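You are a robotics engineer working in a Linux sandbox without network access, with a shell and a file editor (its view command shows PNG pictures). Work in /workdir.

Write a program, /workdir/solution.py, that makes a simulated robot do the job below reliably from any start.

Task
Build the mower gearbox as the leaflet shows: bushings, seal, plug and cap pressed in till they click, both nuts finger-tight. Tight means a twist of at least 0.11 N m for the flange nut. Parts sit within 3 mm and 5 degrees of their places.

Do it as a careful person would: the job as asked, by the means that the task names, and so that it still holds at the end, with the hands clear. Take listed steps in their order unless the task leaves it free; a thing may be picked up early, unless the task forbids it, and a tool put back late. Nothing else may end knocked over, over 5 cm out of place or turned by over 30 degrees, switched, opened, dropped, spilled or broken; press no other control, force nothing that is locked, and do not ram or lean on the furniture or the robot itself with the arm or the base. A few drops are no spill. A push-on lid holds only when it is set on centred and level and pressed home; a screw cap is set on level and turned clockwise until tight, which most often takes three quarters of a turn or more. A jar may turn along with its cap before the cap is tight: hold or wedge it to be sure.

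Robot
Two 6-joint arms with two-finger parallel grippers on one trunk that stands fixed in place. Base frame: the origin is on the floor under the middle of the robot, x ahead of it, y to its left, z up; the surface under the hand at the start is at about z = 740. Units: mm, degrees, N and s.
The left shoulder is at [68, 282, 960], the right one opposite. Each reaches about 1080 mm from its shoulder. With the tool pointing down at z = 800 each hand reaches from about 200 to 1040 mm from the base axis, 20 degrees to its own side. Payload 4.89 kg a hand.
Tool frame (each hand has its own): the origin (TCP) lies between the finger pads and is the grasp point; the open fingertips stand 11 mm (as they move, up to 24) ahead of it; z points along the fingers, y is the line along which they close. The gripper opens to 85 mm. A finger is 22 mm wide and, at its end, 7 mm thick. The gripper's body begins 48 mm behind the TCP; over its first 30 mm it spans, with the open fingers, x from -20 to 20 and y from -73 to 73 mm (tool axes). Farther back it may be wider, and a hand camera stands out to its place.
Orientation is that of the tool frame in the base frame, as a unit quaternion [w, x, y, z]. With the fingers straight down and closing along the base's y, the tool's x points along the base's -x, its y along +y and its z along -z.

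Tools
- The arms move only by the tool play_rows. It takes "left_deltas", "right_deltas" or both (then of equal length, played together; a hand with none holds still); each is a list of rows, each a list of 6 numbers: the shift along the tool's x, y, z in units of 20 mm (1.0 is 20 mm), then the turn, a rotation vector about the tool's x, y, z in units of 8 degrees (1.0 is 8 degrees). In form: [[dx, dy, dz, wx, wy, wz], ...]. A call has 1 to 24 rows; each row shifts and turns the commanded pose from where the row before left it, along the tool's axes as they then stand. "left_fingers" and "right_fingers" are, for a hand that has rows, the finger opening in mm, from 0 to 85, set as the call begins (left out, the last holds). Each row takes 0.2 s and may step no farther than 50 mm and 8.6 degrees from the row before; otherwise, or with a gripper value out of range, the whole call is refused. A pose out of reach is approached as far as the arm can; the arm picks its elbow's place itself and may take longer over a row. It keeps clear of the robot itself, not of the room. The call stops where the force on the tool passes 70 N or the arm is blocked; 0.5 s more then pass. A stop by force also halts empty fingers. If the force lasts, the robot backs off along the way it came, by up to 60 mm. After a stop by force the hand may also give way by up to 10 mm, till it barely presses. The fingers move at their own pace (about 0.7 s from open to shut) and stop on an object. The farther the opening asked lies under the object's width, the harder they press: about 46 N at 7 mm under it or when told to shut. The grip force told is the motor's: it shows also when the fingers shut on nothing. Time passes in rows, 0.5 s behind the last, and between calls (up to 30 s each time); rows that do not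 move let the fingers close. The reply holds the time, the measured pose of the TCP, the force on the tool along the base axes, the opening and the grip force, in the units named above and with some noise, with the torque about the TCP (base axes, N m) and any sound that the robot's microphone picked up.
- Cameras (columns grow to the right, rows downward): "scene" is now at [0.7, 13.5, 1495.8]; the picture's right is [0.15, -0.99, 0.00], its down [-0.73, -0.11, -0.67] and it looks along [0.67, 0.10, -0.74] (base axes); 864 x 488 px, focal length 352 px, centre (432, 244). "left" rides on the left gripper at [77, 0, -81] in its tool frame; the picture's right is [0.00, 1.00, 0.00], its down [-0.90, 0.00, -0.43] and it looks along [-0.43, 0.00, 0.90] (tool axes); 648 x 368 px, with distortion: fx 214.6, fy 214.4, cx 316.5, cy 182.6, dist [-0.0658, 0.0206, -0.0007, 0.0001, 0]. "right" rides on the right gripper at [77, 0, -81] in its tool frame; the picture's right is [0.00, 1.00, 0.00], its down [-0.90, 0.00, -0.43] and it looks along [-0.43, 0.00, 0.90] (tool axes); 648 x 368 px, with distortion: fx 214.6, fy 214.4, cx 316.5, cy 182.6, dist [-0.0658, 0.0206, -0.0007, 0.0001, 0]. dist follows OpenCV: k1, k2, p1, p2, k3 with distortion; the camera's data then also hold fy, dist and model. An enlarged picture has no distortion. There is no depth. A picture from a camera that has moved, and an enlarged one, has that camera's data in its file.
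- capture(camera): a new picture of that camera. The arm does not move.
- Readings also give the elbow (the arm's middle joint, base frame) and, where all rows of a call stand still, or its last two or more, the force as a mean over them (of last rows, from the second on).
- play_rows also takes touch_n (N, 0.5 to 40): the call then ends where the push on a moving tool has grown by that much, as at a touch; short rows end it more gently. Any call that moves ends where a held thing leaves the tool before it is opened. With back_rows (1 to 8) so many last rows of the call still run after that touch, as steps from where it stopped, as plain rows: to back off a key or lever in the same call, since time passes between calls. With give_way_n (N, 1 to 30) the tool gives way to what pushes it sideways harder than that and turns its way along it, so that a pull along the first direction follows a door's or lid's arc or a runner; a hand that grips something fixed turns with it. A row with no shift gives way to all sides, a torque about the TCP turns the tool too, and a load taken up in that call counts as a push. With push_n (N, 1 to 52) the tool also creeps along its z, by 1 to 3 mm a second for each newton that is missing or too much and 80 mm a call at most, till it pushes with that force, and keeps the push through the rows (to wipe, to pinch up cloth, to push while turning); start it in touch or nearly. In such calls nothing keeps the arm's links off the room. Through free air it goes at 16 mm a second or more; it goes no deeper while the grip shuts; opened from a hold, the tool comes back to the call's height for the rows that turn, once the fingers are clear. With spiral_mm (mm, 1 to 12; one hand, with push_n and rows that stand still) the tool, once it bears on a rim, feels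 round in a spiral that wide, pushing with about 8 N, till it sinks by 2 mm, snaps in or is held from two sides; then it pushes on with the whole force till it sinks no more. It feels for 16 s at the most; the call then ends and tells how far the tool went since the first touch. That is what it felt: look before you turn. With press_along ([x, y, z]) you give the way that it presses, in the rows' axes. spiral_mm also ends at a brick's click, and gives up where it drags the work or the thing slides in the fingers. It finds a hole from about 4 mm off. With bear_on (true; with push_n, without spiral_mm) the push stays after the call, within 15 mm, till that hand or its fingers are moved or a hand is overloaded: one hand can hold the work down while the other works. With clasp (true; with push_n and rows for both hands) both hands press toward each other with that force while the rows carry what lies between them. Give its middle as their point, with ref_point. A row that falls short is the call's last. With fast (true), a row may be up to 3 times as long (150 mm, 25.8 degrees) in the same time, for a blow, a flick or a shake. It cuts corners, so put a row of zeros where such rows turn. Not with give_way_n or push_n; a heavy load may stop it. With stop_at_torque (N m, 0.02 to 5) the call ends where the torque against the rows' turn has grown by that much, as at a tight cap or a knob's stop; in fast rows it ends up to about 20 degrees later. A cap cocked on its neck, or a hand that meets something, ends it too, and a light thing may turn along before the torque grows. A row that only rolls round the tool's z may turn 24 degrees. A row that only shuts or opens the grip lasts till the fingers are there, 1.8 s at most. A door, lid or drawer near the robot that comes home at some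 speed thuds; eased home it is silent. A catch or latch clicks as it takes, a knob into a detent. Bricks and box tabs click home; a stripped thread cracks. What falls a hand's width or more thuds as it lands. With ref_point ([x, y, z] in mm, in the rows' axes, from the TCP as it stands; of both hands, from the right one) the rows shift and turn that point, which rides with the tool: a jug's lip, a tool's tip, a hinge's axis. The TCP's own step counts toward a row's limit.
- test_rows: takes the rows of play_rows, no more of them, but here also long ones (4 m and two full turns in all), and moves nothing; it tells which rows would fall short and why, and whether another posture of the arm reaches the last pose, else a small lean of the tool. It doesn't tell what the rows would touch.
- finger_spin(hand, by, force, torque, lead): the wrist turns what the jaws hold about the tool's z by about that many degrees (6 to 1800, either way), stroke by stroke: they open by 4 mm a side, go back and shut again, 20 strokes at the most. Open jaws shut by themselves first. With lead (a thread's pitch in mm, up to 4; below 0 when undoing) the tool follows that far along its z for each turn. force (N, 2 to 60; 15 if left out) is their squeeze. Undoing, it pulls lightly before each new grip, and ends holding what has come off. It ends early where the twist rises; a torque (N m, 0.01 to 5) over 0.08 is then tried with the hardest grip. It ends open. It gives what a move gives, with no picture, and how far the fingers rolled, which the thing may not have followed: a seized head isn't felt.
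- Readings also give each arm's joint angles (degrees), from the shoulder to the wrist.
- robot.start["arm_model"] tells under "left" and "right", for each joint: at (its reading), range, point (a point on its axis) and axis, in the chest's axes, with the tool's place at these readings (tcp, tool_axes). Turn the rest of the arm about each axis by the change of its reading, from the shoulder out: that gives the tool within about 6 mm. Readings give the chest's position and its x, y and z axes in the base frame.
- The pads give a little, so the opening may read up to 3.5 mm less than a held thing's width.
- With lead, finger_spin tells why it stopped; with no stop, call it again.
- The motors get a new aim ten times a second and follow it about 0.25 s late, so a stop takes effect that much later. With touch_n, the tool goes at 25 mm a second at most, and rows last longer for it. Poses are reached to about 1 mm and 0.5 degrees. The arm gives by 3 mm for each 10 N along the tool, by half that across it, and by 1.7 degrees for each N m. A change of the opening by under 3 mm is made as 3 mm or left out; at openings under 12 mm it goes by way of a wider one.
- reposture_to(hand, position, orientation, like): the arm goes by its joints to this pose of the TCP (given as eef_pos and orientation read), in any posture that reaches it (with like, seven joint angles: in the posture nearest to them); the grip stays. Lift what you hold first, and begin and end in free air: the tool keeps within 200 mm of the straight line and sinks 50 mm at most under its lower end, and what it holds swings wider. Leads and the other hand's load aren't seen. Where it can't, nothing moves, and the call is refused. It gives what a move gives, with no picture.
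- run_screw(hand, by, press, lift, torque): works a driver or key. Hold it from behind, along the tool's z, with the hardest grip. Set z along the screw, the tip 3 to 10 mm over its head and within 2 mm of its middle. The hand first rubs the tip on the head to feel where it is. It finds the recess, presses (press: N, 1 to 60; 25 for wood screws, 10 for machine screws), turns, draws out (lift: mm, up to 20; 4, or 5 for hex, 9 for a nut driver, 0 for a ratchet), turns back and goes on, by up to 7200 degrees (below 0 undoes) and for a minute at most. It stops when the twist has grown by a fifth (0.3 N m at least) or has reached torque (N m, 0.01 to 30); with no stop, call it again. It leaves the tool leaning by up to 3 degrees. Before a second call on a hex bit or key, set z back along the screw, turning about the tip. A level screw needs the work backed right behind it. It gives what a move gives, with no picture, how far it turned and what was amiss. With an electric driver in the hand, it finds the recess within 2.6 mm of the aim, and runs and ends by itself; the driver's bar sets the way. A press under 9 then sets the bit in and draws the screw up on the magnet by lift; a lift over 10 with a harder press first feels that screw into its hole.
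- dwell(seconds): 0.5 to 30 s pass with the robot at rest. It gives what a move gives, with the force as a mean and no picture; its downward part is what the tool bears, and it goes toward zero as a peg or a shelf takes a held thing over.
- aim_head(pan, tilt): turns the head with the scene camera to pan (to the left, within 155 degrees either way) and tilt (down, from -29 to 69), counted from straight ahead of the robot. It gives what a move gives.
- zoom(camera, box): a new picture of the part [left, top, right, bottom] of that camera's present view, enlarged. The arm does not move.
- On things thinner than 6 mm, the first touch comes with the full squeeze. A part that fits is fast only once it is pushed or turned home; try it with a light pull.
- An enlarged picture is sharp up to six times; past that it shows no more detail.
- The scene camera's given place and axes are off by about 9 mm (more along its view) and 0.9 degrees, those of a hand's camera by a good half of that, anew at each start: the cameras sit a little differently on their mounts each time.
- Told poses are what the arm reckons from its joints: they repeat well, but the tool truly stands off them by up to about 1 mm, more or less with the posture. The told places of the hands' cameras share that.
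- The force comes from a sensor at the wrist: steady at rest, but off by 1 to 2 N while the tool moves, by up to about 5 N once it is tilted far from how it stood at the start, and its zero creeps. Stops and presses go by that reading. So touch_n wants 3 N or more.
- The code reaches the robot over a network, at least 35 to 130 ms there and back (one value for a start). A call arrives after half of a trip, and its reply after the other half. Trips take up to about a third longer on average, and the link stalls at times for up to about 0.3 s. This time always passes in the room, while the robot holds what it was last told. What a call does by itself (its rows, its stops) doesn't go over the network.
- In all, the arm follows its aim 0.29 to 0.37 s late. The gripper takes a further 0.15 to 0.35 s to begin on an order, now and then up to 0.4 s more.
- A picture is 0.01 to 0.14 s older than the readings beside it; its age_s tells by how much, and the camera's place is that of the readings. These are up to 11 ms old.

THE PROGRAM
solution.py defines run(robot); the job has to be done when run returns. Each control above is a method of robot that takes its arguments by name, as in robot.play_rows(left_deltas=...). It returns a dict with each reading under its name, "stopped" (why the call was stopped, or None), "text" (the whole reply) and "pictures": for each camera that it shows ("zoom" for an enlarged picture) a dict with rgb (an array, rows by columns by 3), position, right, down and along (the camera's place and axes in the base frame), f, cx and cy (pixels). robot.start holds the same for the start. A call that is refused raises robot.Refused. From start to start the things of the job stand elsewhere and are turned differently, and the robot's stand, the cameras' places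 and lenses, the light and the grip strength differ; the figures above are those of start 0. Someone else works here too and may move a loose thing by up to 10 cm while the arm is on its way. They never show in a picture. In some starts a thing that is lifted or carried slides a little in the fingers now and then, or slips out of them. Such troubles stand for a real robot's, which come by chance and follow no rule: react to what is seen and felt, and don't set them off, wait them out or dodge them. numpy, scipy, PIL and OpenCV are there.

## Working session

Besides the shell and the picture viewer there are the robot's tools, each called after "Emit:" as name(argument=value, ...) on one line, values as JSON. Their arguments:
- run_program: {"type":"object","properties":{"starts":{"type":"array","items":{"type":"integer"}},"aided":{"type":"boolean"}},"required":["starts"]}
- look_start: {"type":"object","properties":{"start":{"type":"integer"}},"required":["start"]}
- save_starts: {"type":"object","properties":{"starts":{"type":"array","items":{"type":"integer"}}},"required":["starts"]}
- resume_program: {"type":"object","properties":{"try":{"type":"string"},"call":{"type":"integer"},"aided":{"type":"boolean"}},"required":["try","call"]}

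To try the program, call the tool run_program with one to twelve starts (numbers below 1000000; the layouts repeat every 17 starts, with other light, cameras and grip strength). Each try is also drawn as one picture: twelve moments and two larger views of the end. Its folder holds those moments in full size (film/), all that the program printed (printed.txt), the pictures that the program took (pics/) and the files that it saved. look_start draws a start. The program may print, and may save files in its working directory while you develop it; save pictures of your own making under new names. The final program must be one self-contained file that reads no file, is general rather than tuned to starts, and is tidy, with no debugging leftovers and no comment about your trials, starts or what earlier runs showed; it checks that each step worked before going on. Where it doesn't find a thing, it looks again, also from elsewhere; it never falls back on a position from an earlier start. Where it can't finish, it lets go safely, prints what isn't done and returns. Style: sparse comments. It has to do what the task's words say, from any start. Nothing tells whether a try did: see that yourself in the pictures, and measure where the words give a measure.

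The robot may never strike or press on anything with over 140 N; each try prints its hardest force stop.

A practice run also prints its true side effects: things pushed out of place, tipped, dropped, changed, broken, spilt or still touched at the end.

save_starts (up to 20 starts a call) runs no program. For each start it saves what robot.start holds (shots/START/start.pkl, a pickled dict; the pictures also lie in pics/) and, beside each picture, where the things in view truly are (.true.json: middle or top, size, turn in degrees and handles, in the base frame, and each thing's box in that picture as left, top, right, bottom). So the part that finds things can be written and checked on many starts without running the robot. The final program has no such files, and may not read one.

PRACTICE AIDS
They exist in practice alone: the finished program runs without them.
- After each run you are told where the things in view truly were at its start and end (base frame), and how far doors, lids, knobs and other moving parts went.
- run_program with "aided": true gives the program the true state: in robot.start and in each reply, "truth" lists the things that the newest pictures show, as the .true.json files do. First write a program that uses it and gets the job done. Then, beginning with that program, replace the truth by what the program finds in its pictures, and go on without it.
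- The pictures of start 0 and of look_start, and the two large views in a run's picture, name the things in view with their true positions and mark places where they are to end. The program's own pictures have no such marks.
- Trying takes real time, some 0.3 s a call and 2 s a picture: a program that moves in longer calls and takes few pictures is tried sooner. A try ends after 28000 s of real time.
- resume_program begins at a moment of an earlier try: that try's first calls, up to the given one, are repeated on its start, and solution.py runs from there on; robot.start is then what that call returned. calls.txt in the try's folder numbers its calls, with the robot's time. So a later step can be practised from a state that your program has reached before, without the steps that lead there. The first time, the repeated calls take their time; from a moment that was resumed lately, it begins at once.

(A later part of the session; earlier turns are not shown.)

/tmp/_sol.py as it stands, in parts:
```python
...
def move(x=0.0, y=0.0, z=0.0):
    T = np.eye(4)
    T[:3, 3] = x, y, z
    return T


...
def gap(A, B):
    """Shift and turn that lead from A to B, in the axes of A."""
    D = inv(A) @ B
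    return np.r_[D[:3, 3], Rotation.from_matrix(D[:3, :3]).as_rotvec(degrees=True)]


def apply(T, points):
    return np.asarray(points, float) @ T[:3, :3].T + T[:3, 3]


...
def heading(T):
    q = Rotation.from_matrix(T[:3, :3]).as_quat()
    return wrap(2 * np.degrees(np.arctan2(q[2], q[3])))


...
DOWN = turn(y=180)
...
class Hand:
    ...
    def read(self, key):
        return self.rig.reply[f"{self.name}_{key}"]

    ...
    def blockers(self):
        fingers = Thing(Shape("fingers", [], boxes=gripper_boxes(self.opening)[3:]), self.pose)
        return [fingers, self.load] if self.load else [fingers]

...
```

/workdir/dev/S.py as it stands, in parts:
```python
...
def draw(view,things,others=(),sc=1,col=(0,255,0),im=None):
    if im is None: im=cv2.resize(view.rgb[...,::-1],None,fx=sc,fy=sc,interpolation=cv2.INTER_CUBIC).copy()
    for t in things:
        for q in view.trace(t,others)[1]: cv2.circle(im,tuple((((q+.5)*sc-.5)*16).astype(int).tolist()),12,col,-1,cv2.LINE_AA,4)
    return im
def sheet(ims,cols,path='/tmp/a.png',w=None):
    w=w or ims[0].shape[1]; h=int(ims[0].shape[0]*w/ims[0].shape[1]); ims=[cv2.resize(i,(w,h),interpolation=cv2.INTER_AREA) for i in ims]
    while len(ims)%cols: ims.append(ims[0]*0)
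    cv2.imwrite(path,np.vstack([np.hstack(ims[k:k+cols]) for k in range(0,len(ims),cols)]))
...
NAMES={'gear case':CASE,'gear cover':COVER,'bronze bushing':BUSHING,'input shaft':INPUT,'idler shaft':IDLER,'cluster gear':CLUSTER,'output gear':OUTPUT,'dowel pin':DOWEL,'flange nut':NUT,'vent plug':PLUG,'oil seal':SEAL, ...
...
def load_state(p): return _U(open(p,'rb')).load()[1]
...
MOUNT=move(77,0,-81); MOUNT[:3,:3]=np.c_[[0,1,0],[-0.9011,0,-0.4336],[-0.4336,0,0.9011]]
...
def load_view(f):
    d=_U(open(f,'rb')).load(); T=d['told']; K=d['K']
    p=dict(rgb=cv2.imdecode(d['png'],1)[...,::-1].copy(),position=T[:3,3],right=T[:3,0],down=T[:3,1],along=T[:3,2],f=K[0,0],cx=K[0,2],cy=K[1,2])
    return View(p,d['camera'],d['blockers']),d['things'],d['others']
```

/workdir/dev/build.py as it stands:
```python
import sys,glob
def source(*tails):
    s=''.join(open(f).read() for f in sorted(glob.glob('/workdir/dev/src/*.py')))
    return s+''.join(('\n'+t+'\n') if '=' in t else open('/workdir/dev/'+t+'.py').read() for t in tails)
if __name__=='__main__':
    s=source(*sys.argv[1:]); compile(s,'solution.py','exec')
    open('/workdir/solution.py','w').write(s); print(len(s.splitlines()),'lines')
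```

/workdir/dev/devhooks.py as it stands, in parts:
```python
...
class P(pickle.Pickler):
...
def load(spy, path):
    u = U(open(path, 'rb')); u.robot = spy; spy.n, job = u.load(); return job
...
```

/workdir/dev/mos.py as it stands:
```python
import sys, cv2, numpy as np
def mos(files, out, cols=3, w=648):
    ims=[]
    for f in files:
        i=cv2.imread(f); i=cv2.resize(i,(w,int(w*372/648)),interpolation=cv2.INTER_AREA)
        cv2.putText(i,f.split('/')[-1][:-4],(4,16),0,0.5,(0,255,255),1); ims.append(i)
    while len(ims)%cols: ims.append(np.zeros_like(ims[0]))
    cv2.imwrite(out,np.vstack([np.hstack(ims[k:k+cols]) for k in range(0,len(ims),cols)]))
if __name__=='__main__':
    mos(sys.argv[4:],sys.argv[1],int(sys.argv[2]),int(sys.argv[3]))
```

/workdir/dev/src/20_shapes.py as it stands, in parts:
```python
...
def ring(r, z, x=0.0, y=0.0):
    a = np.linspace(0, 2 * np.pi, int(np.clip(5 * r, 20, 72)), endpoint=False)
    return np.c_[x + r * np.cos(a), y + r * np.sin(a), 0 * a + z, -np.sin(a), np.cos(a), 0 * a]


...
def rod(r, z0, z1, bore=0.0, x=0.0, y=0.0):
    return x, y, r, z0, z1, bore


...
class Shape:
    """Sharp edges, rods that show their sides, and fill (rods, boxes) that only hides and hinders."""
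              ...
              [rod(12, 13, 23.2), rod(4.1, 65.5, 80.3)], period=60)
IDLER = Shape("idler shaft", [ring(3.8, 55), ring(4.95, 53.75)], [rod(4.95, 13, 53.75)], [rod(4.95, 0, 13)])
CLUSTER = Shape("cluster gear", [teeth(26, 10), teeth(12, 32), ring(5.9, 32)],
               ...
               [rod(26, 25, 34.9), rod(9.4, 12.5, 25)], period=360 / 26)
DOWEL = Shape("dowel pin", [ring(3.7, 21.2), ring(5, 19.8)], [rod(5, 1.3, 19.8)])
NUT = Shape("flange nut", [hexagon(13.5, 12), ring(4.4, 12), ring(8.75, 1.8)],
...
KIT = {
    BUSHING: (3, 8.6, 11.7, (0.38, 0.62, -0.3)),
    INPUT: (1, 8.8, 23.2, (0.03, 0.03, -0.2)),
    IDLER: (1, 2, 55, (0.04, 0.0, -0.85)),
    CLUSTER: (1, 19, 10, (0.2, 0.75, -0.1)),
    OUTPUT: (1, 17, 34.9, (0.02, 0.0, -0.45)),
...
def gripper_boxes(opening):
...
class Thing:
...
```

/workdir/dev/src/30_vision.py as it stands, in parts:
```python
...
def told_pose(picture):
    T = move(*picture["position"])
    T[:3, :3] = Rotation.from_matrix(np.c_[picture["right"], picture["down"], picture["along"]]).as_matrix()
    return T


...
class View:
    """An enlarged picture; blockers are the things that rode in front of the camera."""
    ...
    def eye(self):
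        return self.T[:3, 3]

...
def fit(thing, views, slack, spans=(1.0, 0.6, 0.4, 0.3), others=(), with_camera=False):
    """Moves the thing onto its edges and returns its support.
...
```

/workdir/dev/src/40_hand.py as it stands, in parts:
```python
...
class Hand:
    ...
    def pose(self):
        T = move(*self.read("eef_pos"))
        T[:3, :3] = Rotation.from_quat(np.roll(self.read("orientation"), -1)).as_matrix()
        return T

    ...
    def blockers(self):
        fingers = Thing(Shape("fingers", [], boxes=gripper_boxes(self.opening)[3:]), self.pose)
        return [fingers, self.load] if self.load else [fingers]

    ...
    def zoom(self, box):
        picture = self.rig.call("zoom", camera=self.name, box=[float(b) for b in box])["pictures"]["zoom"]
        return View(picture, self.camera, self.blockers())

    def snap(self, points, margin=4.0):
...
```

View /tmp/a.png

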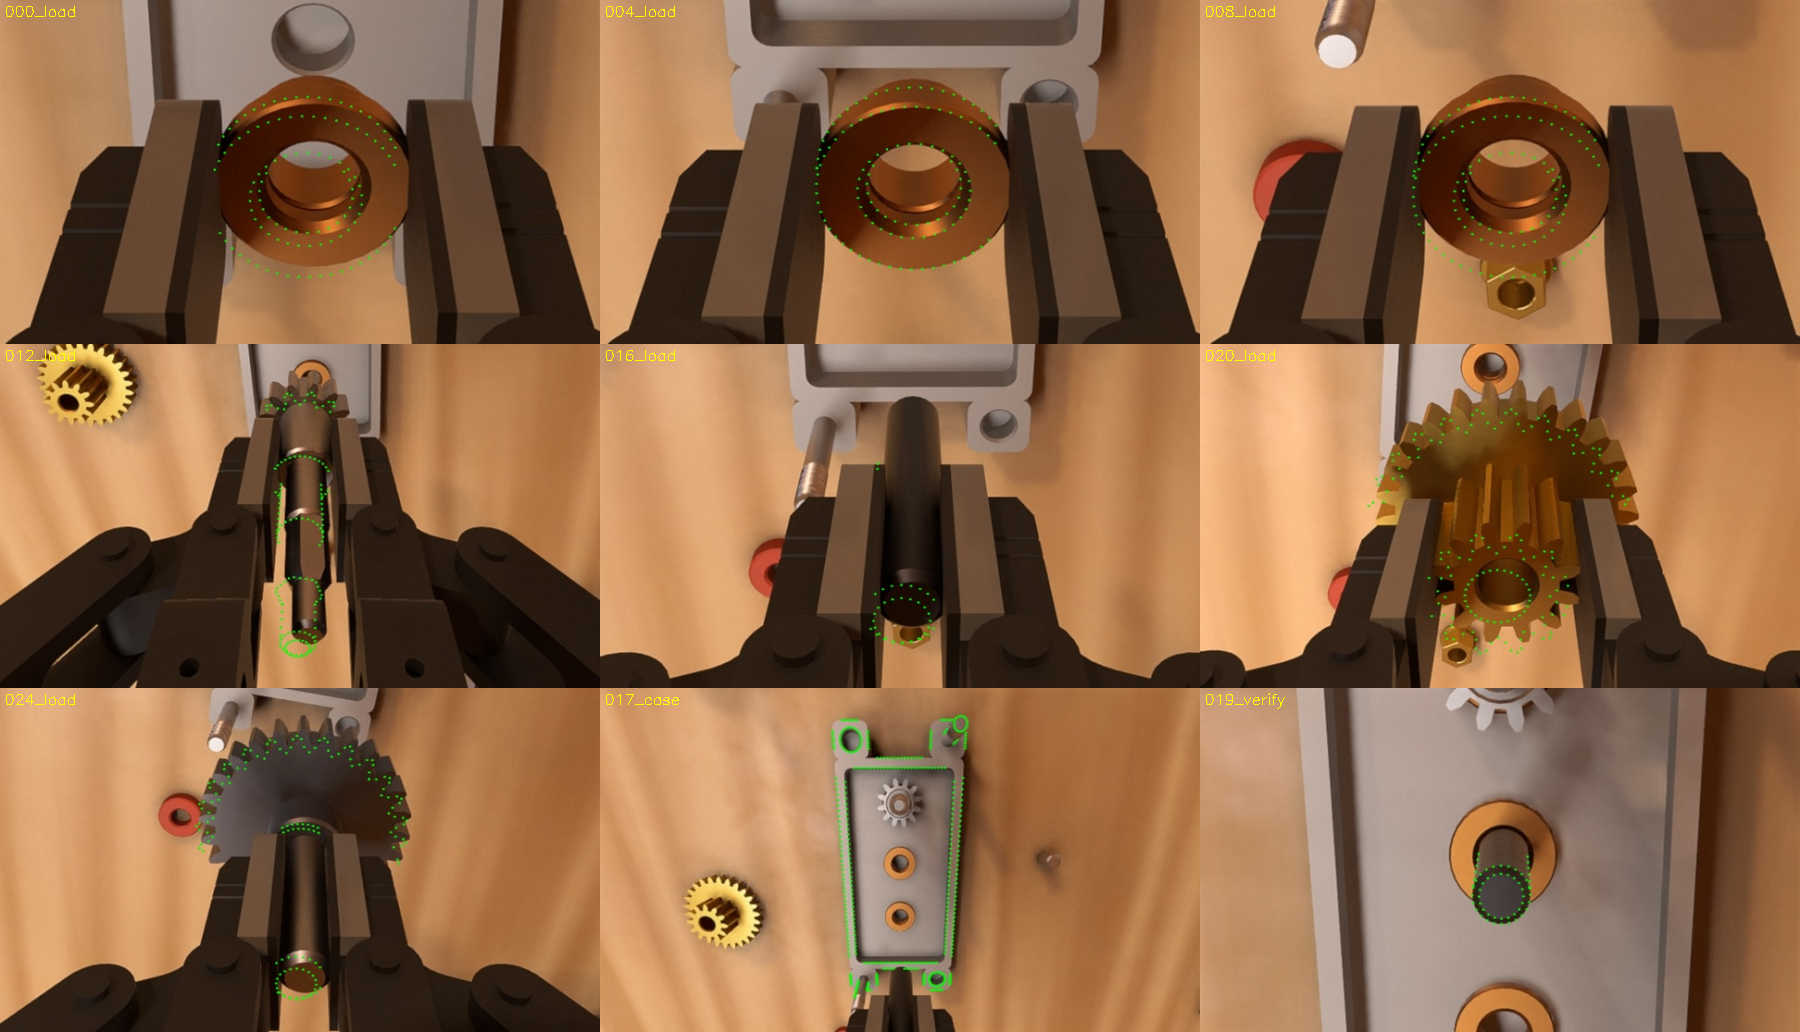

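```bash
cd /workdir; cat runs/011_start7/pics/000_left.json; echo; python3 - <<'E'
exec(open('/workdir/dev/S.py').read())
job=load_state('runs/011_start7/state_0.pkl')
for h in job.hands: print(h.mount, gap(np.eye(4),h.camera.fix), (h.mount@h.camera.fix)[:3,3])
o=pickle.load(open('runs/009_start0/survey.pkl','rb')); print(o.keys(), o['left_cal'][2][0].keys())
im=cv2.imread('runs/011_start7/pics/000_left.png'); a=cv2.resize(im[150:368,150:500],None,fx=4,fy=4,interpolation=cv2.INTER_CUBIC)
v,t,oth=load_view(glob.glob('runs/013_start7/v/017*.pkl')[0]); b=draw(v,t,oth,sc=4)[:872,1000:2400]
cv2.imwrite('/tmp/a.png',cv2.resize(np.vstack([a,b]),None,fx=.7,fy=.7,interpolation=cv2.INTER_AREA))
E
```

```text
{"position": [528.2, 414.0, 1175.7], "right": [0.0007, 1.0, -0.0006], "down": [0.9033, -0.0004, 0.4291], "along": [0.4291, -0.0008, -0.9033], "f": 214.6, "cx": 316.5, "cy": 182.6, "fy": 214.4, "dist": [-0.0658, 0.0206, -0.0007, 0.0001, 0], "model": "radial", "age_s": 0.03}
[[  0.    -0.9   -0.43  76.17]
 [  1.     0.     0.     1.25]
 [  0.    -0.43   0.9  -81.65]
 [  0.     0.     0.     1.  ]] [ 1.05  4.55 -5.29  0.66 -0.28  0.03] [ 74.34   2.3  -88.39]
[[ -0.    -0.9   -0.43  75.6 ]
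 [  1.     0.    -0.     0.3 ]
 [  0.    -0.43   0.9  -80.9 ]
 [  0.     0.     0.     1.  ]] [-1.25  3.48 -2.46 -0.55  0.02  0.1 ] [ 73.52  -0.95 -84.62]
dict_keys(['scene', 'tiles', 'left_cal', 'right_cal']) dict_keys(['rgb', 'position', 'right', 'down', 'along', 'f', 'cx', 'cy', 'tcp'])
```

View /tmp/a.png

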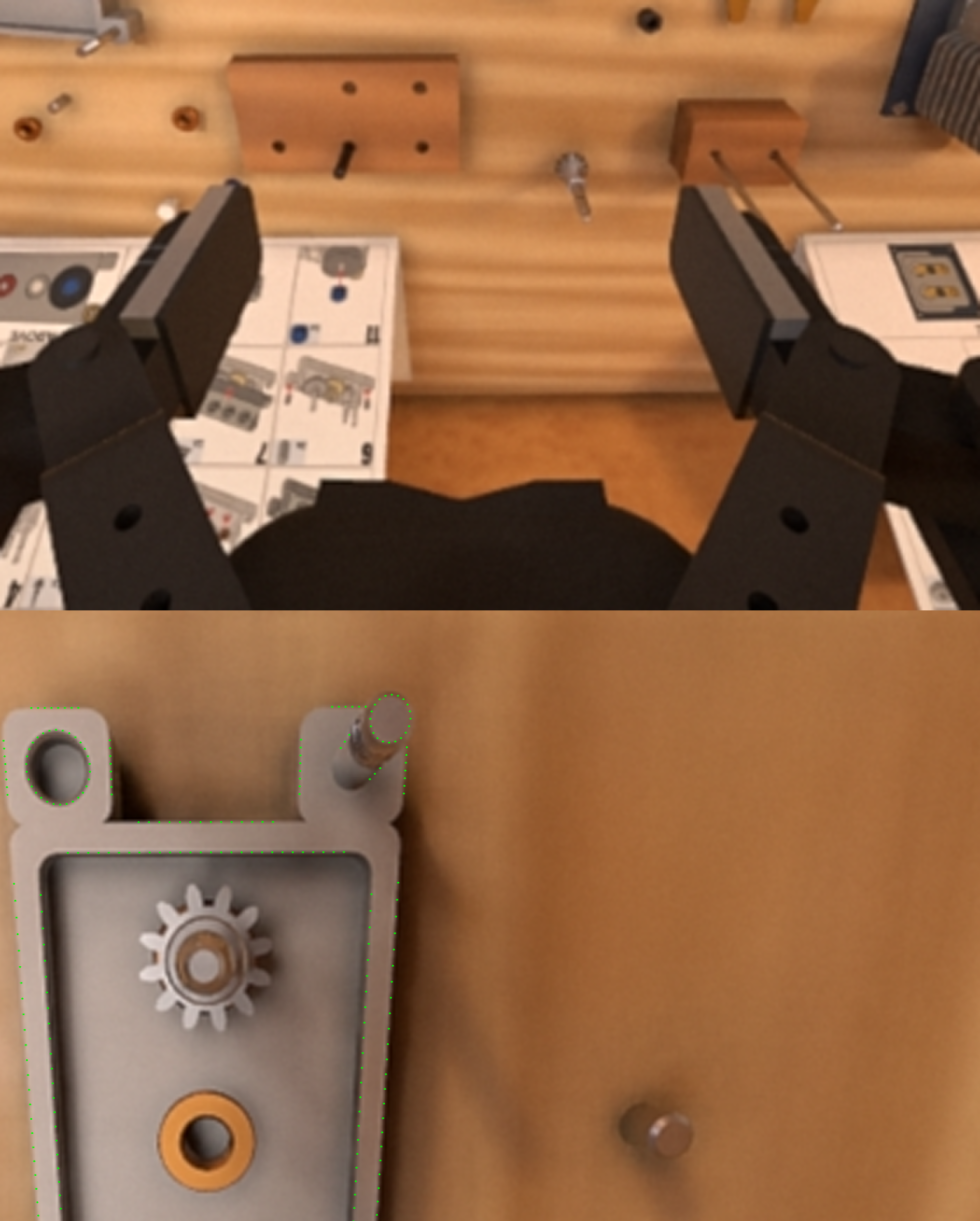

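```bash
cd /workdir; python3 - <<'E'
exec(open('/workdir/dev/S.py').read())
for d in sorted(glob.glob('runs/009_*'))[:4]:
    o=pickle.load(open(d+'/survey.pkl','rb'))
    for h in ('left','right'):
        M=np.array([gap(MOUNT,inv(r['tcp'])@told_pose(r)) for r in o['tiles'][h]+o[h+'_cal'][2]]); P=np.array([(inv(r['tcp'])@told_pose(r))[:3,3] for r in o['tiles'][h]+o[h+'_cal'][2]])
        print(d,h,P.mean(0),P.std(0),M[:,3:].mean(0),M[:,3:].std(0))
print(P)
E
```

```text
runs/009_start0 left [ 75.94   0.13 -81.63] [0.63 0.77 0.29] [ 0.17 -0.    0.05] [0.07 0.06 0.07]
runs/009_start0 right [ 76.27  -0.27 -81.16] [0.6  0.49 0.36] [ 0.17 -0.05  0.04] [0.08 0.06 0.06]
runs/009_start1 left [ 77.42   0.67 -81.74] [0.67 0.66 0.29] [ 0.21  0.04 -0.04] [0.06 0.07 0.07]
runs/009_start1 right [ 76.67   0.69 -81.13] [0.41 0.67 0.34] [ 0.21  0.09 -0.02] [0.05 0.06 0.05]
runs/009_start10 left [ 77.63  -0.7  -81.73] [0.81 0.7  0.23] [ 0.15 -0.09  0.09] [0.05 0.06 0.02]
runs/009_start10 right [ 77.75   0.14 -81.3 ] [0.72 0.47 0.32] [ 0.17 -0.1   0.09] [0.07 0.05 0.05]
runs/009_start12 left [ 76.13  -0.1  -81.5 ] [0.59 0.52 0.26] [0.14 0.08 0.07] [0.09 0.1  0.06]
runs/009_start12 right [ 76.54  -0.46 -81.19] [0.56 0.48 0.24] [0.17 0.11 0.06] [0.09 0.1  0.08]
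[[ 76.    -0.86 -81.3 ]
 [ 76.1   -0.6  -81.1 ]
 [ 76.16  -0.4  -81.45]
 [ 76.58  -0.75 -80.98]
 [ 76.35  -0.84 -81.29]
 [ 76.46  -0.77 -81.04]
 [ 75.94  -0.67 -81.65]
 [ 75.94  -0.37 -81.35]
 [ 76.31   0.53 -80.97]
 [ 77.    -0.82 -80.91]
 [ 76.99  -0.9  -81.38]
 [ 77.84   0.04 -80.79]
 [ 77.29   0.48 -81.21]]
```

```bash
cd /workdir; python3 - <<'E'
exec(open('/workdir/dev/S.py').read())
for d in sorted(glob.glob('runs/009_*'))[:2]:
    o=pickle.load(open(d+'/survey.pkl','rb'))
    for h in ('left','right'):
        print(d,h)
        for r in o['tiles'][h]+o[h+'_cal'][2]: print('  ',r['tcp'][:3,3].round(),round(heading(r['tcp']@DOWN)),np.array(r['position'])-apply(r['tcp'],[77,0,-81]))
for f in sorted(glob.glob('runs/013_start7/v/*load.pkl')+glob.glob('runs/013_start7/v/*verify.pkl')):
    v,t,o=load_view(f); tcp=v.blockers[0].T; print(f[-14:],tcp[:3,3].round(),round(heading(tcp@DOWN)),v.told[:3,3]-apply(tcp,[77,0,-81]),gap(tcp@MOUNT,v.told)[3:])
E
```

```text
runs/009_start0 left
   [492. 460. 964.] 0 [1.2 0.3 0.5]
   [662. 459. 964.] 0 [1.48 0.55 0.29]
   [832. 460. 964.] 0 [1.74 0.15 0.05]
   [955. 458. 963.] 0 [1.22 0.23 0.68]
   [956. 210. 963.] 0 [1.56 0.56 0.79]
   [832. 199. 964.] 0 [0.86 0.58 1.15]
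   [662. 198. 964.] 0 [1.34 0.58 0.65]
   [491. 199. 963.] 0 [ 1.16 -0.26  1.05]
   [570. 232. 959.] -115 [1.1  0.28 0.85]
   [653. 242. 944.] -5 [1.34 0.32 0.49]
   [476. 257. 947.] -5 [1.08 0.71 1.21]
   [574. 267. 958.] 105 [1.18 0.77 0.73]
   [553. 341. 923.] 105 [1.46 1.22 0.5 ]
runs/009_start0 right
   [490. -60. 964.] 0 [ 1.4  -0.76  0.3 ]
   [663. -60. 965.] 0 [ 0.78 -0.7  -0.31]
   [831. -60. 964.] 0 [ 1.64 -0.6  -0.65]
   [929. -88. 958.] 0 [ 0.8  -0.3   0.27]
   [ 954. -326.  964.] 0 [1.1  0.34 0.31]
   [ 832. -318.  964.] 0 [ 0.82 -0.25  0.91]
   [ 663. -320.  964.] 0 [ 0.8  -0.55  0.3 ]
   [ 491. -319.  964.] 0 [ 1.12 -0.35  0.51]
   [588. 231. 956.] -67 [ 1.15 -0.53  0.23]
   [617. 282. 953.] 44 [ 0.77 -0.24  0.34]
   [504. 178. 948.] 44 [ 0.69 -0.23  0.36]
   [561. 258. 958.] 154 [ 0.38 -0.73  0.09]
   [493. 291. 924.] 154 [0.38 0.28 0.1 ]
runs/009_start1 left
   [494. 459. 963.] 0 [-0.7   0.92  0.8 ]
   [664. 458. 964.] 0 [-0.62  0.82  0.39]
   [833. 458. 964.] 0 [-0.86  1.22  0.05]
   [957. 456. 964.] 0 [-1.18  0.74  0.78]
   [958. 209. 964.] 0 [-0.54  0.75  0.71]
   [833. 199. 964.] 0 [-0.98  0.82  1.11]
   [663. 199. 964.] 0 [-0.7   1.01  0.7 ]
   [494. 199. 964.] 0 [-0.66  1.21  0.45]
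   [756. 180. 957.] -117 [-1.09  1.16  0.88]
   [844. 186. 944.] -8 [-0.69  0.81  0.6 ]
   [668. 211. 949.] -8 [-0.65  0.98  0.77]
   [763. 219. 958.] 102 [-0.63  0.87  0.99]
   [748. 294. 923.] 102 [-0.95  1.21  0.53]
runs/009_start1 right
   [492. -61. 963.] 0 [0.2  0.98 0.  ]
   [664. -61. 964.] 0 [0.34 1.5  0.35]
   [834. -60. 964.] 0 [ 0.64  0.8  -0.45]
   [931. -90. 958.] 0 [0.21 1.2  0.25]
   [ 956. -326.  964.] 0 [ 0.09  0.44 -0.49]
   [ 833. -321.  964.] 0 [0.1 1.1 0.7]
   [ 663. -320.  964.] 0 [0.16 1.1  0.15]
   [ 493. -321.  964.] 0 [0.56 1.1  0.35]
   [ 829. -167.  944.] -99 [0.16 0.67 0.14]
   [ 898. -138.  936.] 11 [0.15 1.19 0.04]
   [ 734. -166.  936.] 10 [0.33 0.98 0.46]
   [ 824. -129.  944.] 121 [-0.02  1.12 -0.01]
   [784. -64. 911.] 121 [0.16 1.18 0.41]
v/000_load.pkl [638.  83. 887.] -95 [0.74 1.35 0.48] [0.11 0.07 0.06]
003_verify.pkl [638.  83. 887.] -96 [1.08 1.06 0.88] [0.11 0.07 0.02]
v/004_load.pkl [634.  47. 888.] -95 [1.13 1.13 0.6 ] [0.16 0.03 0.03]
007_verify.pkl [634.  47. 889.] -95 [1.03 1.03 0.9 ] [ 0.18  0.05 -0.  ]
v/008_load.pkl [631.   9. 888.] -95 [0.74 1.5  0.87] [ 0.13  0.11 -0.1 ]
011_verify.pkl [631.  10. 888.] -95 [1.12 1.24 0.5 ] [ 0.19  0.04 -0.02]
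v/012_load.pkl [636.  85. 911.] -98 [0.81 1.24 0.84] [ 0.13  0.07 -0.07]
015_verify.pkl [637.  85. 914.] -98 [1.15 1.17 0.6 ] [ 0.2  -0.03  0.04]
v/016_load.pkl [634.  47. 910.] -95 [0.96 0.94 0.82] [ 0.15  0.09 -0.06]
019_verify.pkl [634.  47. 911.] -95 [1.07 1.32 0.88] [0.12 0.1  0.  ]
v/020_load.pkl [638.  49. 896.] -88 [1.18 1.36 0.6 ] [ 0.14  0.05 -0.02]
023_verify.pkl [638.  48. 896.] -88 [1.08 1.26 0.8 ] [ 0.11  0.02 -0.04]
v/024_load.pkl [637.  11. 932.] -85 [1.01 0.98 1.05] [0.15 0.01 0.03]
027_verify.pkl [637.  10. 932.] -85 [0.95 1.31 1.05] [0.19 0.05 0.03]
```

```bash
cd /workdir; python3 - <<'E'
p='dev/src/40_hand.py'; s=open(p).read()
s=s.replace('''        return View(picture, self.camera, self.blockers())
''','''        view = View(picture, self.camera, self.blockers())
        # The camera's told place and the tool's differ by a little; the tool's is the one that counts.
        view.told[:3, 3] = self.pose[:3, 3] - view.told[:3, :3] @ inv(self.mount)[:3, 3]
        return view
''')
s=s.replace("boxes=gripper_boxes(self.opening)[3:]), self.pose)","boxes=gripper_boxes(self.opening + 1.2)[3:]), self.pose)")
open(p,'w').write(s)
p='dev/src/20_shapes.py'; s=open(p).read()
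s=s.replace('''IDLER = Shape("idler shaft", [ring(3.8, 55), ring(4.95, 53.75)], [rod(4.95, 13, 53.75)], [rod(4.95, 0, 13)])''','''IDLER = Shape("idler shaft", [ring(3.8, 55), ring(4.95, 53.75), ring(4.95, 1.25)], [rod(4.95, 1.25, 53.75)])''')
s=s.replace('''[ring(3.7, 21.2), ring(5, 19.8)], [rod(5, 1.3, 19.8)])''','''[ring(3.7, 21.2), ring(5, 19.8), ring(5, 1.3)], [rod(5, 1.3, 19.8)])''')
open(p,'w').write(s)
E
cat > /tmp/t9.py <<'E'
exec(open('/workdir/dev/S.py').read())
ims=[]
for f in sorted(glob.glob('runs/013_start7/v/*load.pkl')):
    v,(t,),o=load_view(f); tcp=v.blockers[0].T; t=Thing(NAMES.get(t.shape.name) or next(s for s in KIT if s.name==t.shape.name),t.T)
    v.told[:3,3]=tcp[:3,3]-v.told[:3,:3]@inv(MOUNT)[:3,3]
    w=2*v.blockers[0].shape.boxes[0,1]; v.blockers=[Thing(Shape('f',[],boxes=gripper_boxes(w+1.2)[3:]),tcp)]
    best=[]
    for dz in (0,1,2):
        u=Thing(t.shape,move(z=-dz)@t.T); q=fit(u,[v],(1.5,1.5,1.5,.005,.005,3),(2,1.5,1.2,.8,.5,.3)); best.append((q,u))
    q,u=max(best,key=lambda b:b[0]); fr=Thing(u.shape,u.T); q2=fit(fr,[v],(1.5,1.5,1.5,2,2,3),(.8,.5,.3))
    print(t.shape.name,np.round([b[0] for b in best],2),(inv(tcp)@u.T)[:3,3],'%.2f'%q2,gap(u.T,fr.T)); ims.append(draw(v,[u]))
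sheet(ims,3,w=600)
E
python3 /tmp/t9.py; python3 dev/build.py devhooks tail_phys "RESUME=('/workdir/runs/013_start7/state_7.pkl',7); LAST=12
_load=load
def load(spy,path):
    job=_load(spy,path)
    for h in job.hands: h.mount[:3,3]=(77,0,-81); h.camera.bench-=0.7
    return job"
```

```text
bushing [0.84 0.85 0.85] [-0.71  0.23 32.68] 0.84 [-0.58  0.11  0.65 -0.04  0.88  0.  ]
bushing [0.74 0.77 0.16] [ 0.04  0.2  31.82] 0.88 [ 0.   -0.03 -0.17  0.81  0.92 -0.  ]
bushing [0.86 0.86 0.86] [-0.21  0.22 33.46] 0.86 [-0.42  0.11  0.46  0.28  0.76 -0.  ]
input shaft [0.32 0.61 0.62] [ 1.14  0.69 56.83] 0.66 [ 0.51 -0.59 -0.37 -0.69 -0.21 -1.6 ]
idler shaft [0.48 0.8  0.8 ] [ 1.26  0.16 55.29] 0.81 [-0.01 -0.06 -0.14 -0.11  0.17  0.  ]
cluster gear [0.82 0.82 0.82] [ 0.18  0.09 39.87] 0.82 [-0.01  0.06  0.03  0.08  0.03 -0.03]
output gear [0.76 0.77 0.77] [ 0.22  0.23 76.49] 0.78 [-0.21 -0.11 -0.05 -0.09  0.3  -0.11]
1236 lines
```

View /tmp/a.png

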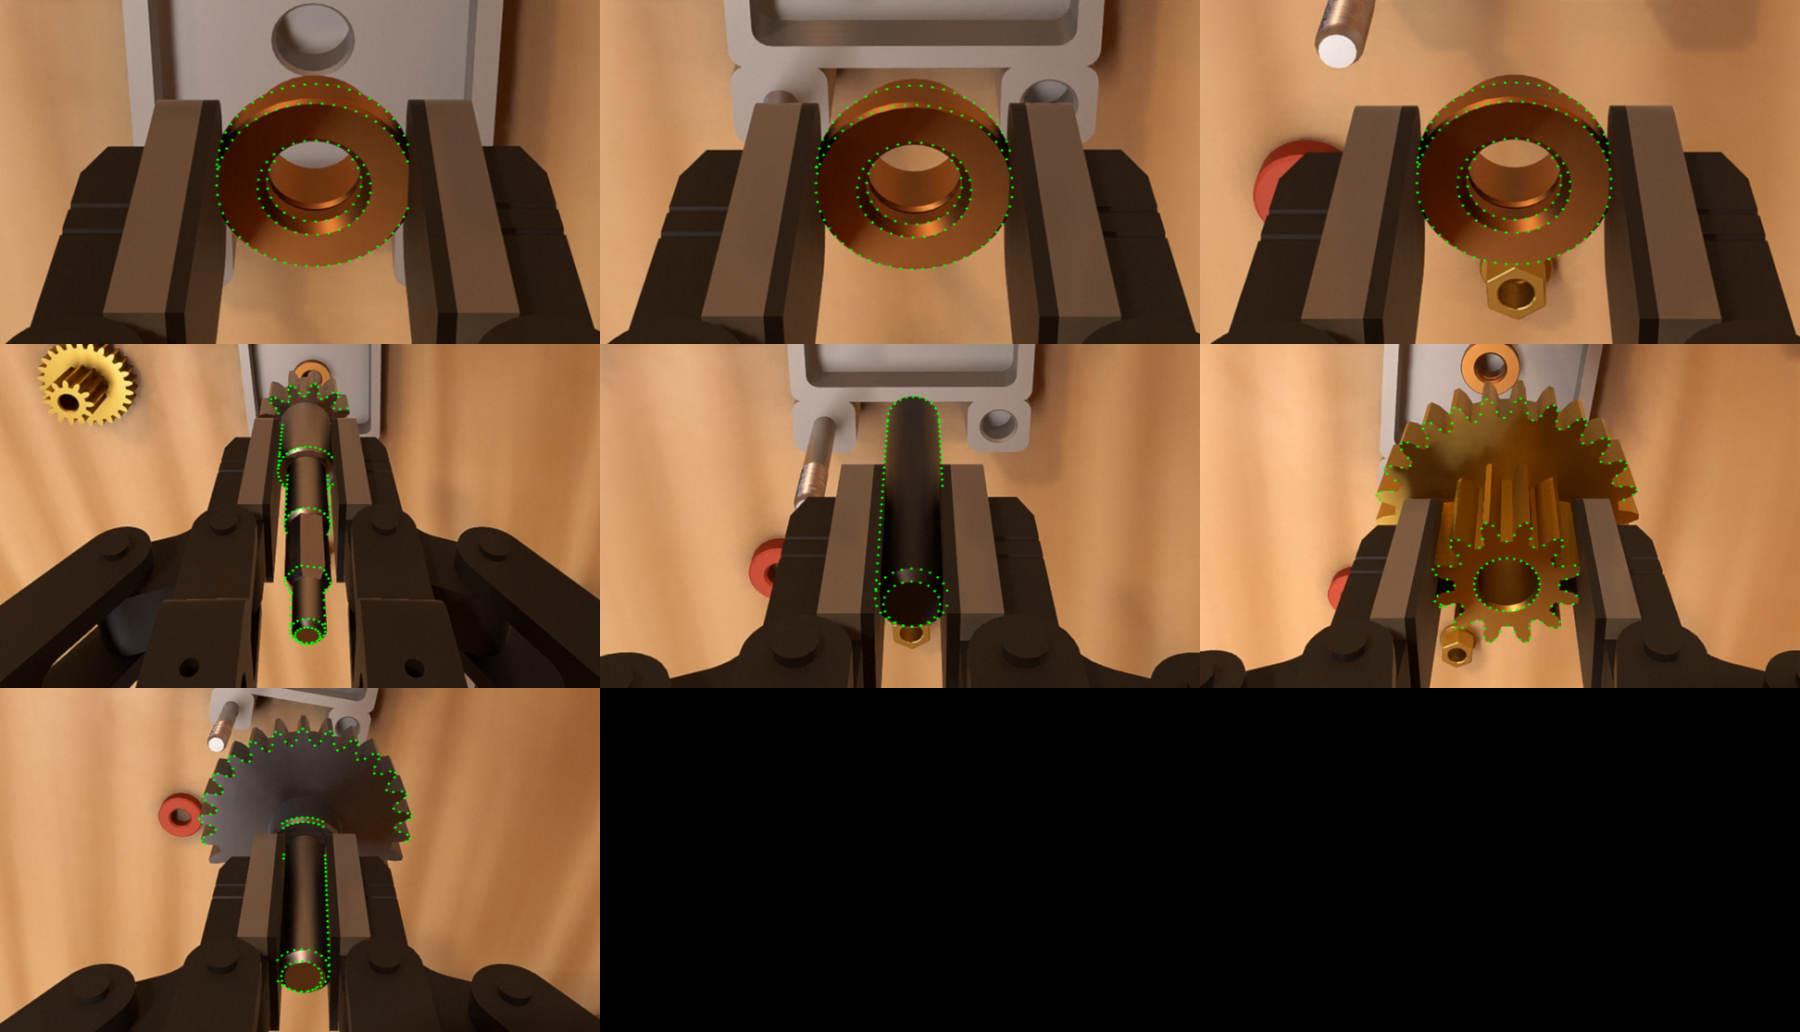

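Emit:
resume_program(try="013_start7", call=162)

```text
start 7: the program ran to its end; ended at 576 s after 72 calls; force stops 0; side effects: none; picture: runs/014_start7/film.png
truly, at the start (base frame, mm): gear case middle [637.0, 73.0, 775.0], turned -95.0 degrees; input shaft middle [795.0, 498.0, 786.0], turned -50.0 degrees; idler shaft middle [775.0, 315.0, 773.0], turned -90.0 degrees; cluster gear middle [501.0, 56.0, 756.0], turned 168.0 degrees; output gear middle [530.0, 241.0, 784.0], turned 3.0 degrees; dowel pin middle [739.0, 75.0, 750.0], turned -166.0 degrees; dowel pin middle [604.0, 303.0, 750.0], turned 33.0 degrees; gear cover middle [806.0, -241.0, 762.0], turned -174.0 degrees; drive pulley middle [618.0, 453.0, 747.0], turned 128.0 degrees; bronze bushing middle [754.0, 179.0, 746.0], turned -12.0 degrees; bronze bushing middle [764.0, 38.0, 746.0], turned 135.0 degrees; bronze bushing middle [548.0, 152.0, 746.0], turned -175.0 degrees; flange nut middle [621.0, -99.0, 746.0], turned -122.0 degrees; flange nut middle [660.0, -285.0, 746.0], turned -83.0 degrees; oil seal middle [574.0, -71.0, 744.0], turned -106.0 degrees; vent plug middle [843.0, 145.0, 749.0], turned 37.0 degrees
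truly, at the end (base frame, mm): gear case middle [638.0, 74.0, 775.0], turned -98.0 degrees; input shaft middle [644.0, 119.0, 789.0], turned -175.0 degrees; idler shaft middle [639.0, 81.0, 770.0], turned 173.0 degrees; cluster gear middle [639.0, 81.0, 772.0], turned 105.0 degrees; output gear middle [634.0, 43.0, 787.0], turned -79.0 degrees; gear cover middle [638.0, 74.0, 786.0], turned -97.0 degrees; drive pulley middle [618.0, 453.0, 747.0], turned 128.0 degrees; bronze bushing middle [644.0, 119.0, 750.0], turned 99.0 degrees; flange nut middle [692.0, 221.0, 748.0], turned -134.0 degrees; flange nut middle [600.0, 0.0, 803.0], turned -17.0 degrees; oil seal middle [574.0, -71.0, 744.0], turned -106.0 degrees; vent plug middle [843.0, 145.0, 749.0], turned 37.0 degrees; push cap middle [826.0, 204.0, 746.0], turned -109.0 degrees; pivot nut middle [610.0, 550.0, 748.0], turned -90.0 degrees; rocker arm middle [639.0, 615.0, 747.0], turned -86.0 degrees; pivot nut middle [670.0, 550.0, 748.0], turned -90.0 degrees
```

```bash
cd /workdir; cut -c1-420 runs/014_start7/log.txt | grep -v " view " | grep -v -E "^#[0-9]+ t=[0-9.]+ r=[0-9]+  (left|right)=[0-9]+ \["
```

```text
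=== state 7 at call 162
      plan dowel pin left 15.50 0.00 28
#163 t=277.7 r=9  left=13 left_fingers=28.0 [679.6, 303.1, 908.2] F[0.0, -0.2, 0.0] w28.1 
      inspect dowel pin 0.94 [-0.12 -1.38 -0.7 ] 0.81
#166 t=282.5 r=22  left=2 left_fingers=0.0 [604.1, 302.6, 776.4] F[0.3, -0.2, 0.6] w9.6 
      gripped 9.60 42.70 [ 0.08 -0.28  0.66] [-0.22 -0.02 -1.   -0.11  0.    0.11]
      load 0.78 [ 0.37  0.19 -0.54 -0.   -0.   -0.  ] 0.79 [ 0.32  0.08 -0.42 -0.41 -0.1   0.  ] hold [-0.14  0.17 38.44] [0.4 0.2 0.3]
      case 0.94 [ 1.27 -1.01 -0.09 -0.    0.    0.04] [635.44  75.44 738.82]
      over [  0.18   0.44 -15.04   0.11  -0.16  -0.23]
#171 t=292.0 r=57  touch_n=8 left=9 [657.2, -4.6, 789.7] F[-0.3, -0.9, 2.1] w9.6 stopped in row 8 (left hand): TOUCH
      lower -0.56 [0.09, -0.05, 0.02] [-0.11  0.54  0.56  0.11 -0.16 -0.23]
#172 t=293.3 r=62  left=2 left_fingers=18.6 [657.2, -4.5, 789.7] F[-0.5, -0.4, 1.0] w18.3 
      case 0.92 [-0.07 -0.03 -0.12 -0.    0.    0.02] [635.41  75.5  738.7 ]
      verify 0.94 [-0.01  0.15  0.31 -0.05 -0.01  0.23] 0.00
=== state 8 at call 175
      plan dowel pin left 13.36 345.00 28
#176 t=299.6 r=77  left=12 left_fingers=28.0 [812.8, 55.6, 907.1] F[-0.1, -0.3, -0.2] w27.5 
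      inspect dowel pin 0.95 [-1.16 -0.26 -0.35] 0.66
#179 t=304.5 r=87  left=2 left_fingers=0.0 [738.1, 74.2, 775.7] F[0.2, -0.1, 0.7] w9.9 
      gripped 9.90 43.20 [ 0.27 -0.21  0.84] [ 0.58 -0.71 -0.31  0.24  0.08 -0.18]
      load 0.73 [-0.06  0.28 -0.76  0.   -0.    0.  ] 0.71 [-0.07  0.36 -0.66  0.19 -0.2   0.  ] hold [-0.5   0.31 37.96] [ 0.8 -0.4  0.4]
      case 0.89 [ 0.1  -0.05 -0.54 -0.    0.   -0.03] [635.35  75.41 738.16]
      over [  0.26   0.54 -15.18  -0.07   0.07  -0.11]
#184 t=313.7 r=115  touch_n=8 left=9 [613.9, 155.9, 789.9] F[0.3, 0.1, 2.0] w9.9 stopped in row 8 (left hand): TOUCH
      lower 0.78 [-0.05, 0.01, 0.01] [-0.    0.11 -0.78 -0.07  0.07 -0.11]
#185 t=315.3 r=120  left=2 left_fingers=18.9 [613.9, 155.9, 789.9] F[0.3, 0.3, 0.9] w18.3 
      case 0.88 [-0.08  0.29 -0.05  0.    0.   -0.  ] [635.64  75.46 738.11]
      verify 0.93 [ 0.06 -0.03  1.09  0.01  0.02 15.11] 15.00
=== state 9 at call 188
      plan cover right 13.41 5.61 85
#190 t=325.9 r=141  right=13 right_fingers=85.0 [850.1, -236.9, 932.6] F[0.3, -0.2, 0.1] w85.3 
      inspect cover 0.92 [ 5.61  0.72 -1.34] 0
#193 t=331.8 r=154  right=2 right_fingers=66.0 [806.0, -240.5, 768.3] F[0.2, -0.7, -0.1] w76.0 
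      gripped 76.00 40.10 [-0.01 -0.33  0.21] [-0.07  0.74 -0.87  0.11  0.12  0.24]
      load 0.70 [ 0.39  0.31  0.39  0.   -0.    0.12] 0.70 [ 0.44  0.34  0.37  0.03 -0.1   0.13] hold [ 0.39 -0.29 29.6 ] [ 0.3 -0.4 -3.6]
      case 0.89 [-0.53  0.15  0.58  0.   -0.    0.15] [635.83  75.97 738.69]
      over [  0.67  -1.12 -51.1    0.06   0.04   0.06]
#198 t=343.9 r=206  touch_n=8 right=21 [635.1, 76.1, 792.5] F[0.7, 0.2, -1.7] w76.0 stopped in row 20 (right hand): TOUCH
      lower 0.21 [0.15, 0.1, 0.04] [ 0.38  0.4  -0.21  0.05 -0.13  0.06]
#199 t=345.5 r=212  right=2 right_fingers=85.0 [635.1, 76.2, 792.5] F[0.2, 0.1, 0.0] w85.3 
      case 0.80 [ 0.36  0.03 -0.29 -0.   -0.   -0.02] [635.44  75.32 762.61]
      verify 0.85 [ 0.28 -0.47  0.1   0.08 -0.14 -0.03] 0.00
=== state 10 at call 202
      plan flange nut left 13.32 330.00 31.50
#204 t=356.8 r=232  left=18 left_fingers=31.5 [686.1, -137.2, 895.6] F[-0.3, 0.2, 0.8] w31.6 
      inspect flange nut 0.93 [-1.11 -0.67 -0.32] 0.97
#207 t=362.0 r=242  left=2 left_fingers=3.5 [620.0, -99.7, 765.9] F[0.2, -0.5, 1.0] w13.9 
      gripped 13.90 42.10 [ 0.27 -0.35  1.02] [-0.11  0.03  0.12 -0.08  0.14  0.09]
      load 0.75 [ 1.14 -1.48 -2.73 -0.   -0.    0.08] 0.76 [ 1.18 -1.58 -2.7  -1.06 -0.49 -0.38] hold [-1.81  0.24 30.11] [ 0.4 -0.8  0.3]
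      case 0.71 [ 0.15 -0.77  0.37 -0.    0.    0.12] [635.06  75.52 762.78]
      over [ -0.05  -0.61 -18.11   0.    -0.06   0.21]
#212 t=370.3 r=269  touch_n=6 left=10 [669.3, 153.0, 837.3] F[-0.1, -0.8, 2.0] w13.9 stopped in row 6 (left hand): TOUCH
      lower 11.41 [0.1, -0.04, 0.0] [  0.21   0.36 -11.41  -0.16  -0.05   0.21]
#213 t=389.1 r=334 finger_spin hand=left by=1800 force=20 torque=0.2 lead=1.2 [667.7, 153.1, 840.8] F[1.0, -0.2, 0.9] w0.0 fingers rolled: 60.0 | strokes: 1 | stopped: the grip shut on nothing
      spin 14.91
#214 t=390.6 r=339  left=2 left_fingers=9.0 [667.7, 153.1, 840.9] F[1.0, -0.5, 1.2] w9.9 
      case 0.73 [ 0.3   0.63 -0.02 -0.    0.   -0.51] [635.67  75.17 762.76]
      verify 0.14 [  0.01   0.79   1.79   0.09   0.05 150.91] 60.00
=== state 11 at call 217
      plan flange nut right 14.92 0.00 31.50
#219 t=402.5 r=369  right=11 right_fingers=31.5 [735.3, -281.6, 901.7] F[-0.1, -0.3, 0.1] w31.6 
      inspect flange nut 0.91 [-0.76 -0.65 -0.71] 1.01
#222 t=407.6 r=384  right=2 right_fingers=3.5 [659.5, -284.7, 766.6] F[0.2, 0.2, 2.4] w13.9 
      gripped 13.90 41.50 [ 0.04 -0.16  1.61] [-0.26 -0.08 -0.96 -0.22 -0.13  0.04]
      load 0.81 [ 0.8  -0.1  -0.25 -0.    0.    0.43] 0.66 [-1.09  0.33  2.11  1.81 -0.15  1.92] hold [-0.48 -0.11 28.71] [ 0.1 -0.1 -0.4]
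      case 0.69 [-0.15 -0.02 -0.1  -0.   -0.   -0.  ] [635.66  75.32 762.66]
      over [  0.64  -0.38 -18.23  -0.02   0.22   0.08]
#227 t=416.1 r=429  touch_n=6 right=10 [601.4, -0.1, 830.8] F[0.2, 0.6, 0.2] w13.9 stopped in row 7 (right hand): TOUCH
      lower 6.43 [0.01, -0.02, 0.01] [-0.43 -0.42 -6.43  0.14  0.05 -0.  ]
#228 t=481.3 r=782 finger_spin hand=right by=1800 force=20 torque=0.2 lead=1.2 [600.9, 0.5, 828.5] F[-0.1, -0.1, -0.2] w22.0 fingers rolled: 1110.0 | strokes: 7
      spin 4.13
#229 t=543.5 r=1120 finger_spin hand=right by=1800 force=20 torque=0.2 lead=1.2 [599.8, -0.1, 826.4] F[0.4, -0.3, -0.1] w22.0 fingers rolled: 900.0 | strokes: 6
      spin 2.03
#230 t=568.6 r=1315 finger_spin hand=right by=1800 force=20 torque=0.2 lead=1.2 [600.6, 0.2, 825.9] F[0.1, 0.2, -0.2] w22.0 fingers rolled: 128.0 | strokes: 3 | stopped: the twist at the wrist rose to the torque asked for
      spin 1.53
#231 t=570.2 r=1318  right=2 right_fingers=31.0 [600.6, 0.1, 825.9] F[0.3, 0.1, -0.2] w31.3 
      case 0.71 [ 1.48  2.6   0.22 -0.   -0.   -2.58] [638.13  73.62 762.88]
      verify 0.56 [ 0.07  0.14  1.34  0.03  0.04 20.96] -180.00
=== state 12 at call 234
```

```bash
cd /workdir; ls runs/014_start7/v/*.jpg | tr '\n' ' '; python3 dev/mos.py /tmp/a.png 4 470 runs/014_start7/v/*.jpg
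```

```text
runs/014_start7/v/000_load.jpg runs/014_start7/v/001_case.jpg runs/014_start7/v/002_case.jpg runs/014_start7/v/003_verify.jpg runs/014_start7/v/004_load.jpg runs/014_start7/v/005_case.jpg runs/014_start7/v/006_case.jpg runs/014_start7/v/007_verify.jpg runs/014_start7/v/008_load.jpg runs/014_start7/v/009_case.jpg runs/014_start7/v/010_case.jpg runs/014_start7/v/011_verify.jpg runs/014_start7/v/012_load.jpg runs/014_start7/v/013_case.jpg runs/014_start7/v/014_case.jpg runs/014_start7/v/015_verify.jpg runs/014_start7/v/016_load.jpg runs/014_start7/v/017_case.jpg runs/014_start7/v/018_case.jpg runs/014_start7/v/019_verify.jpg 
```

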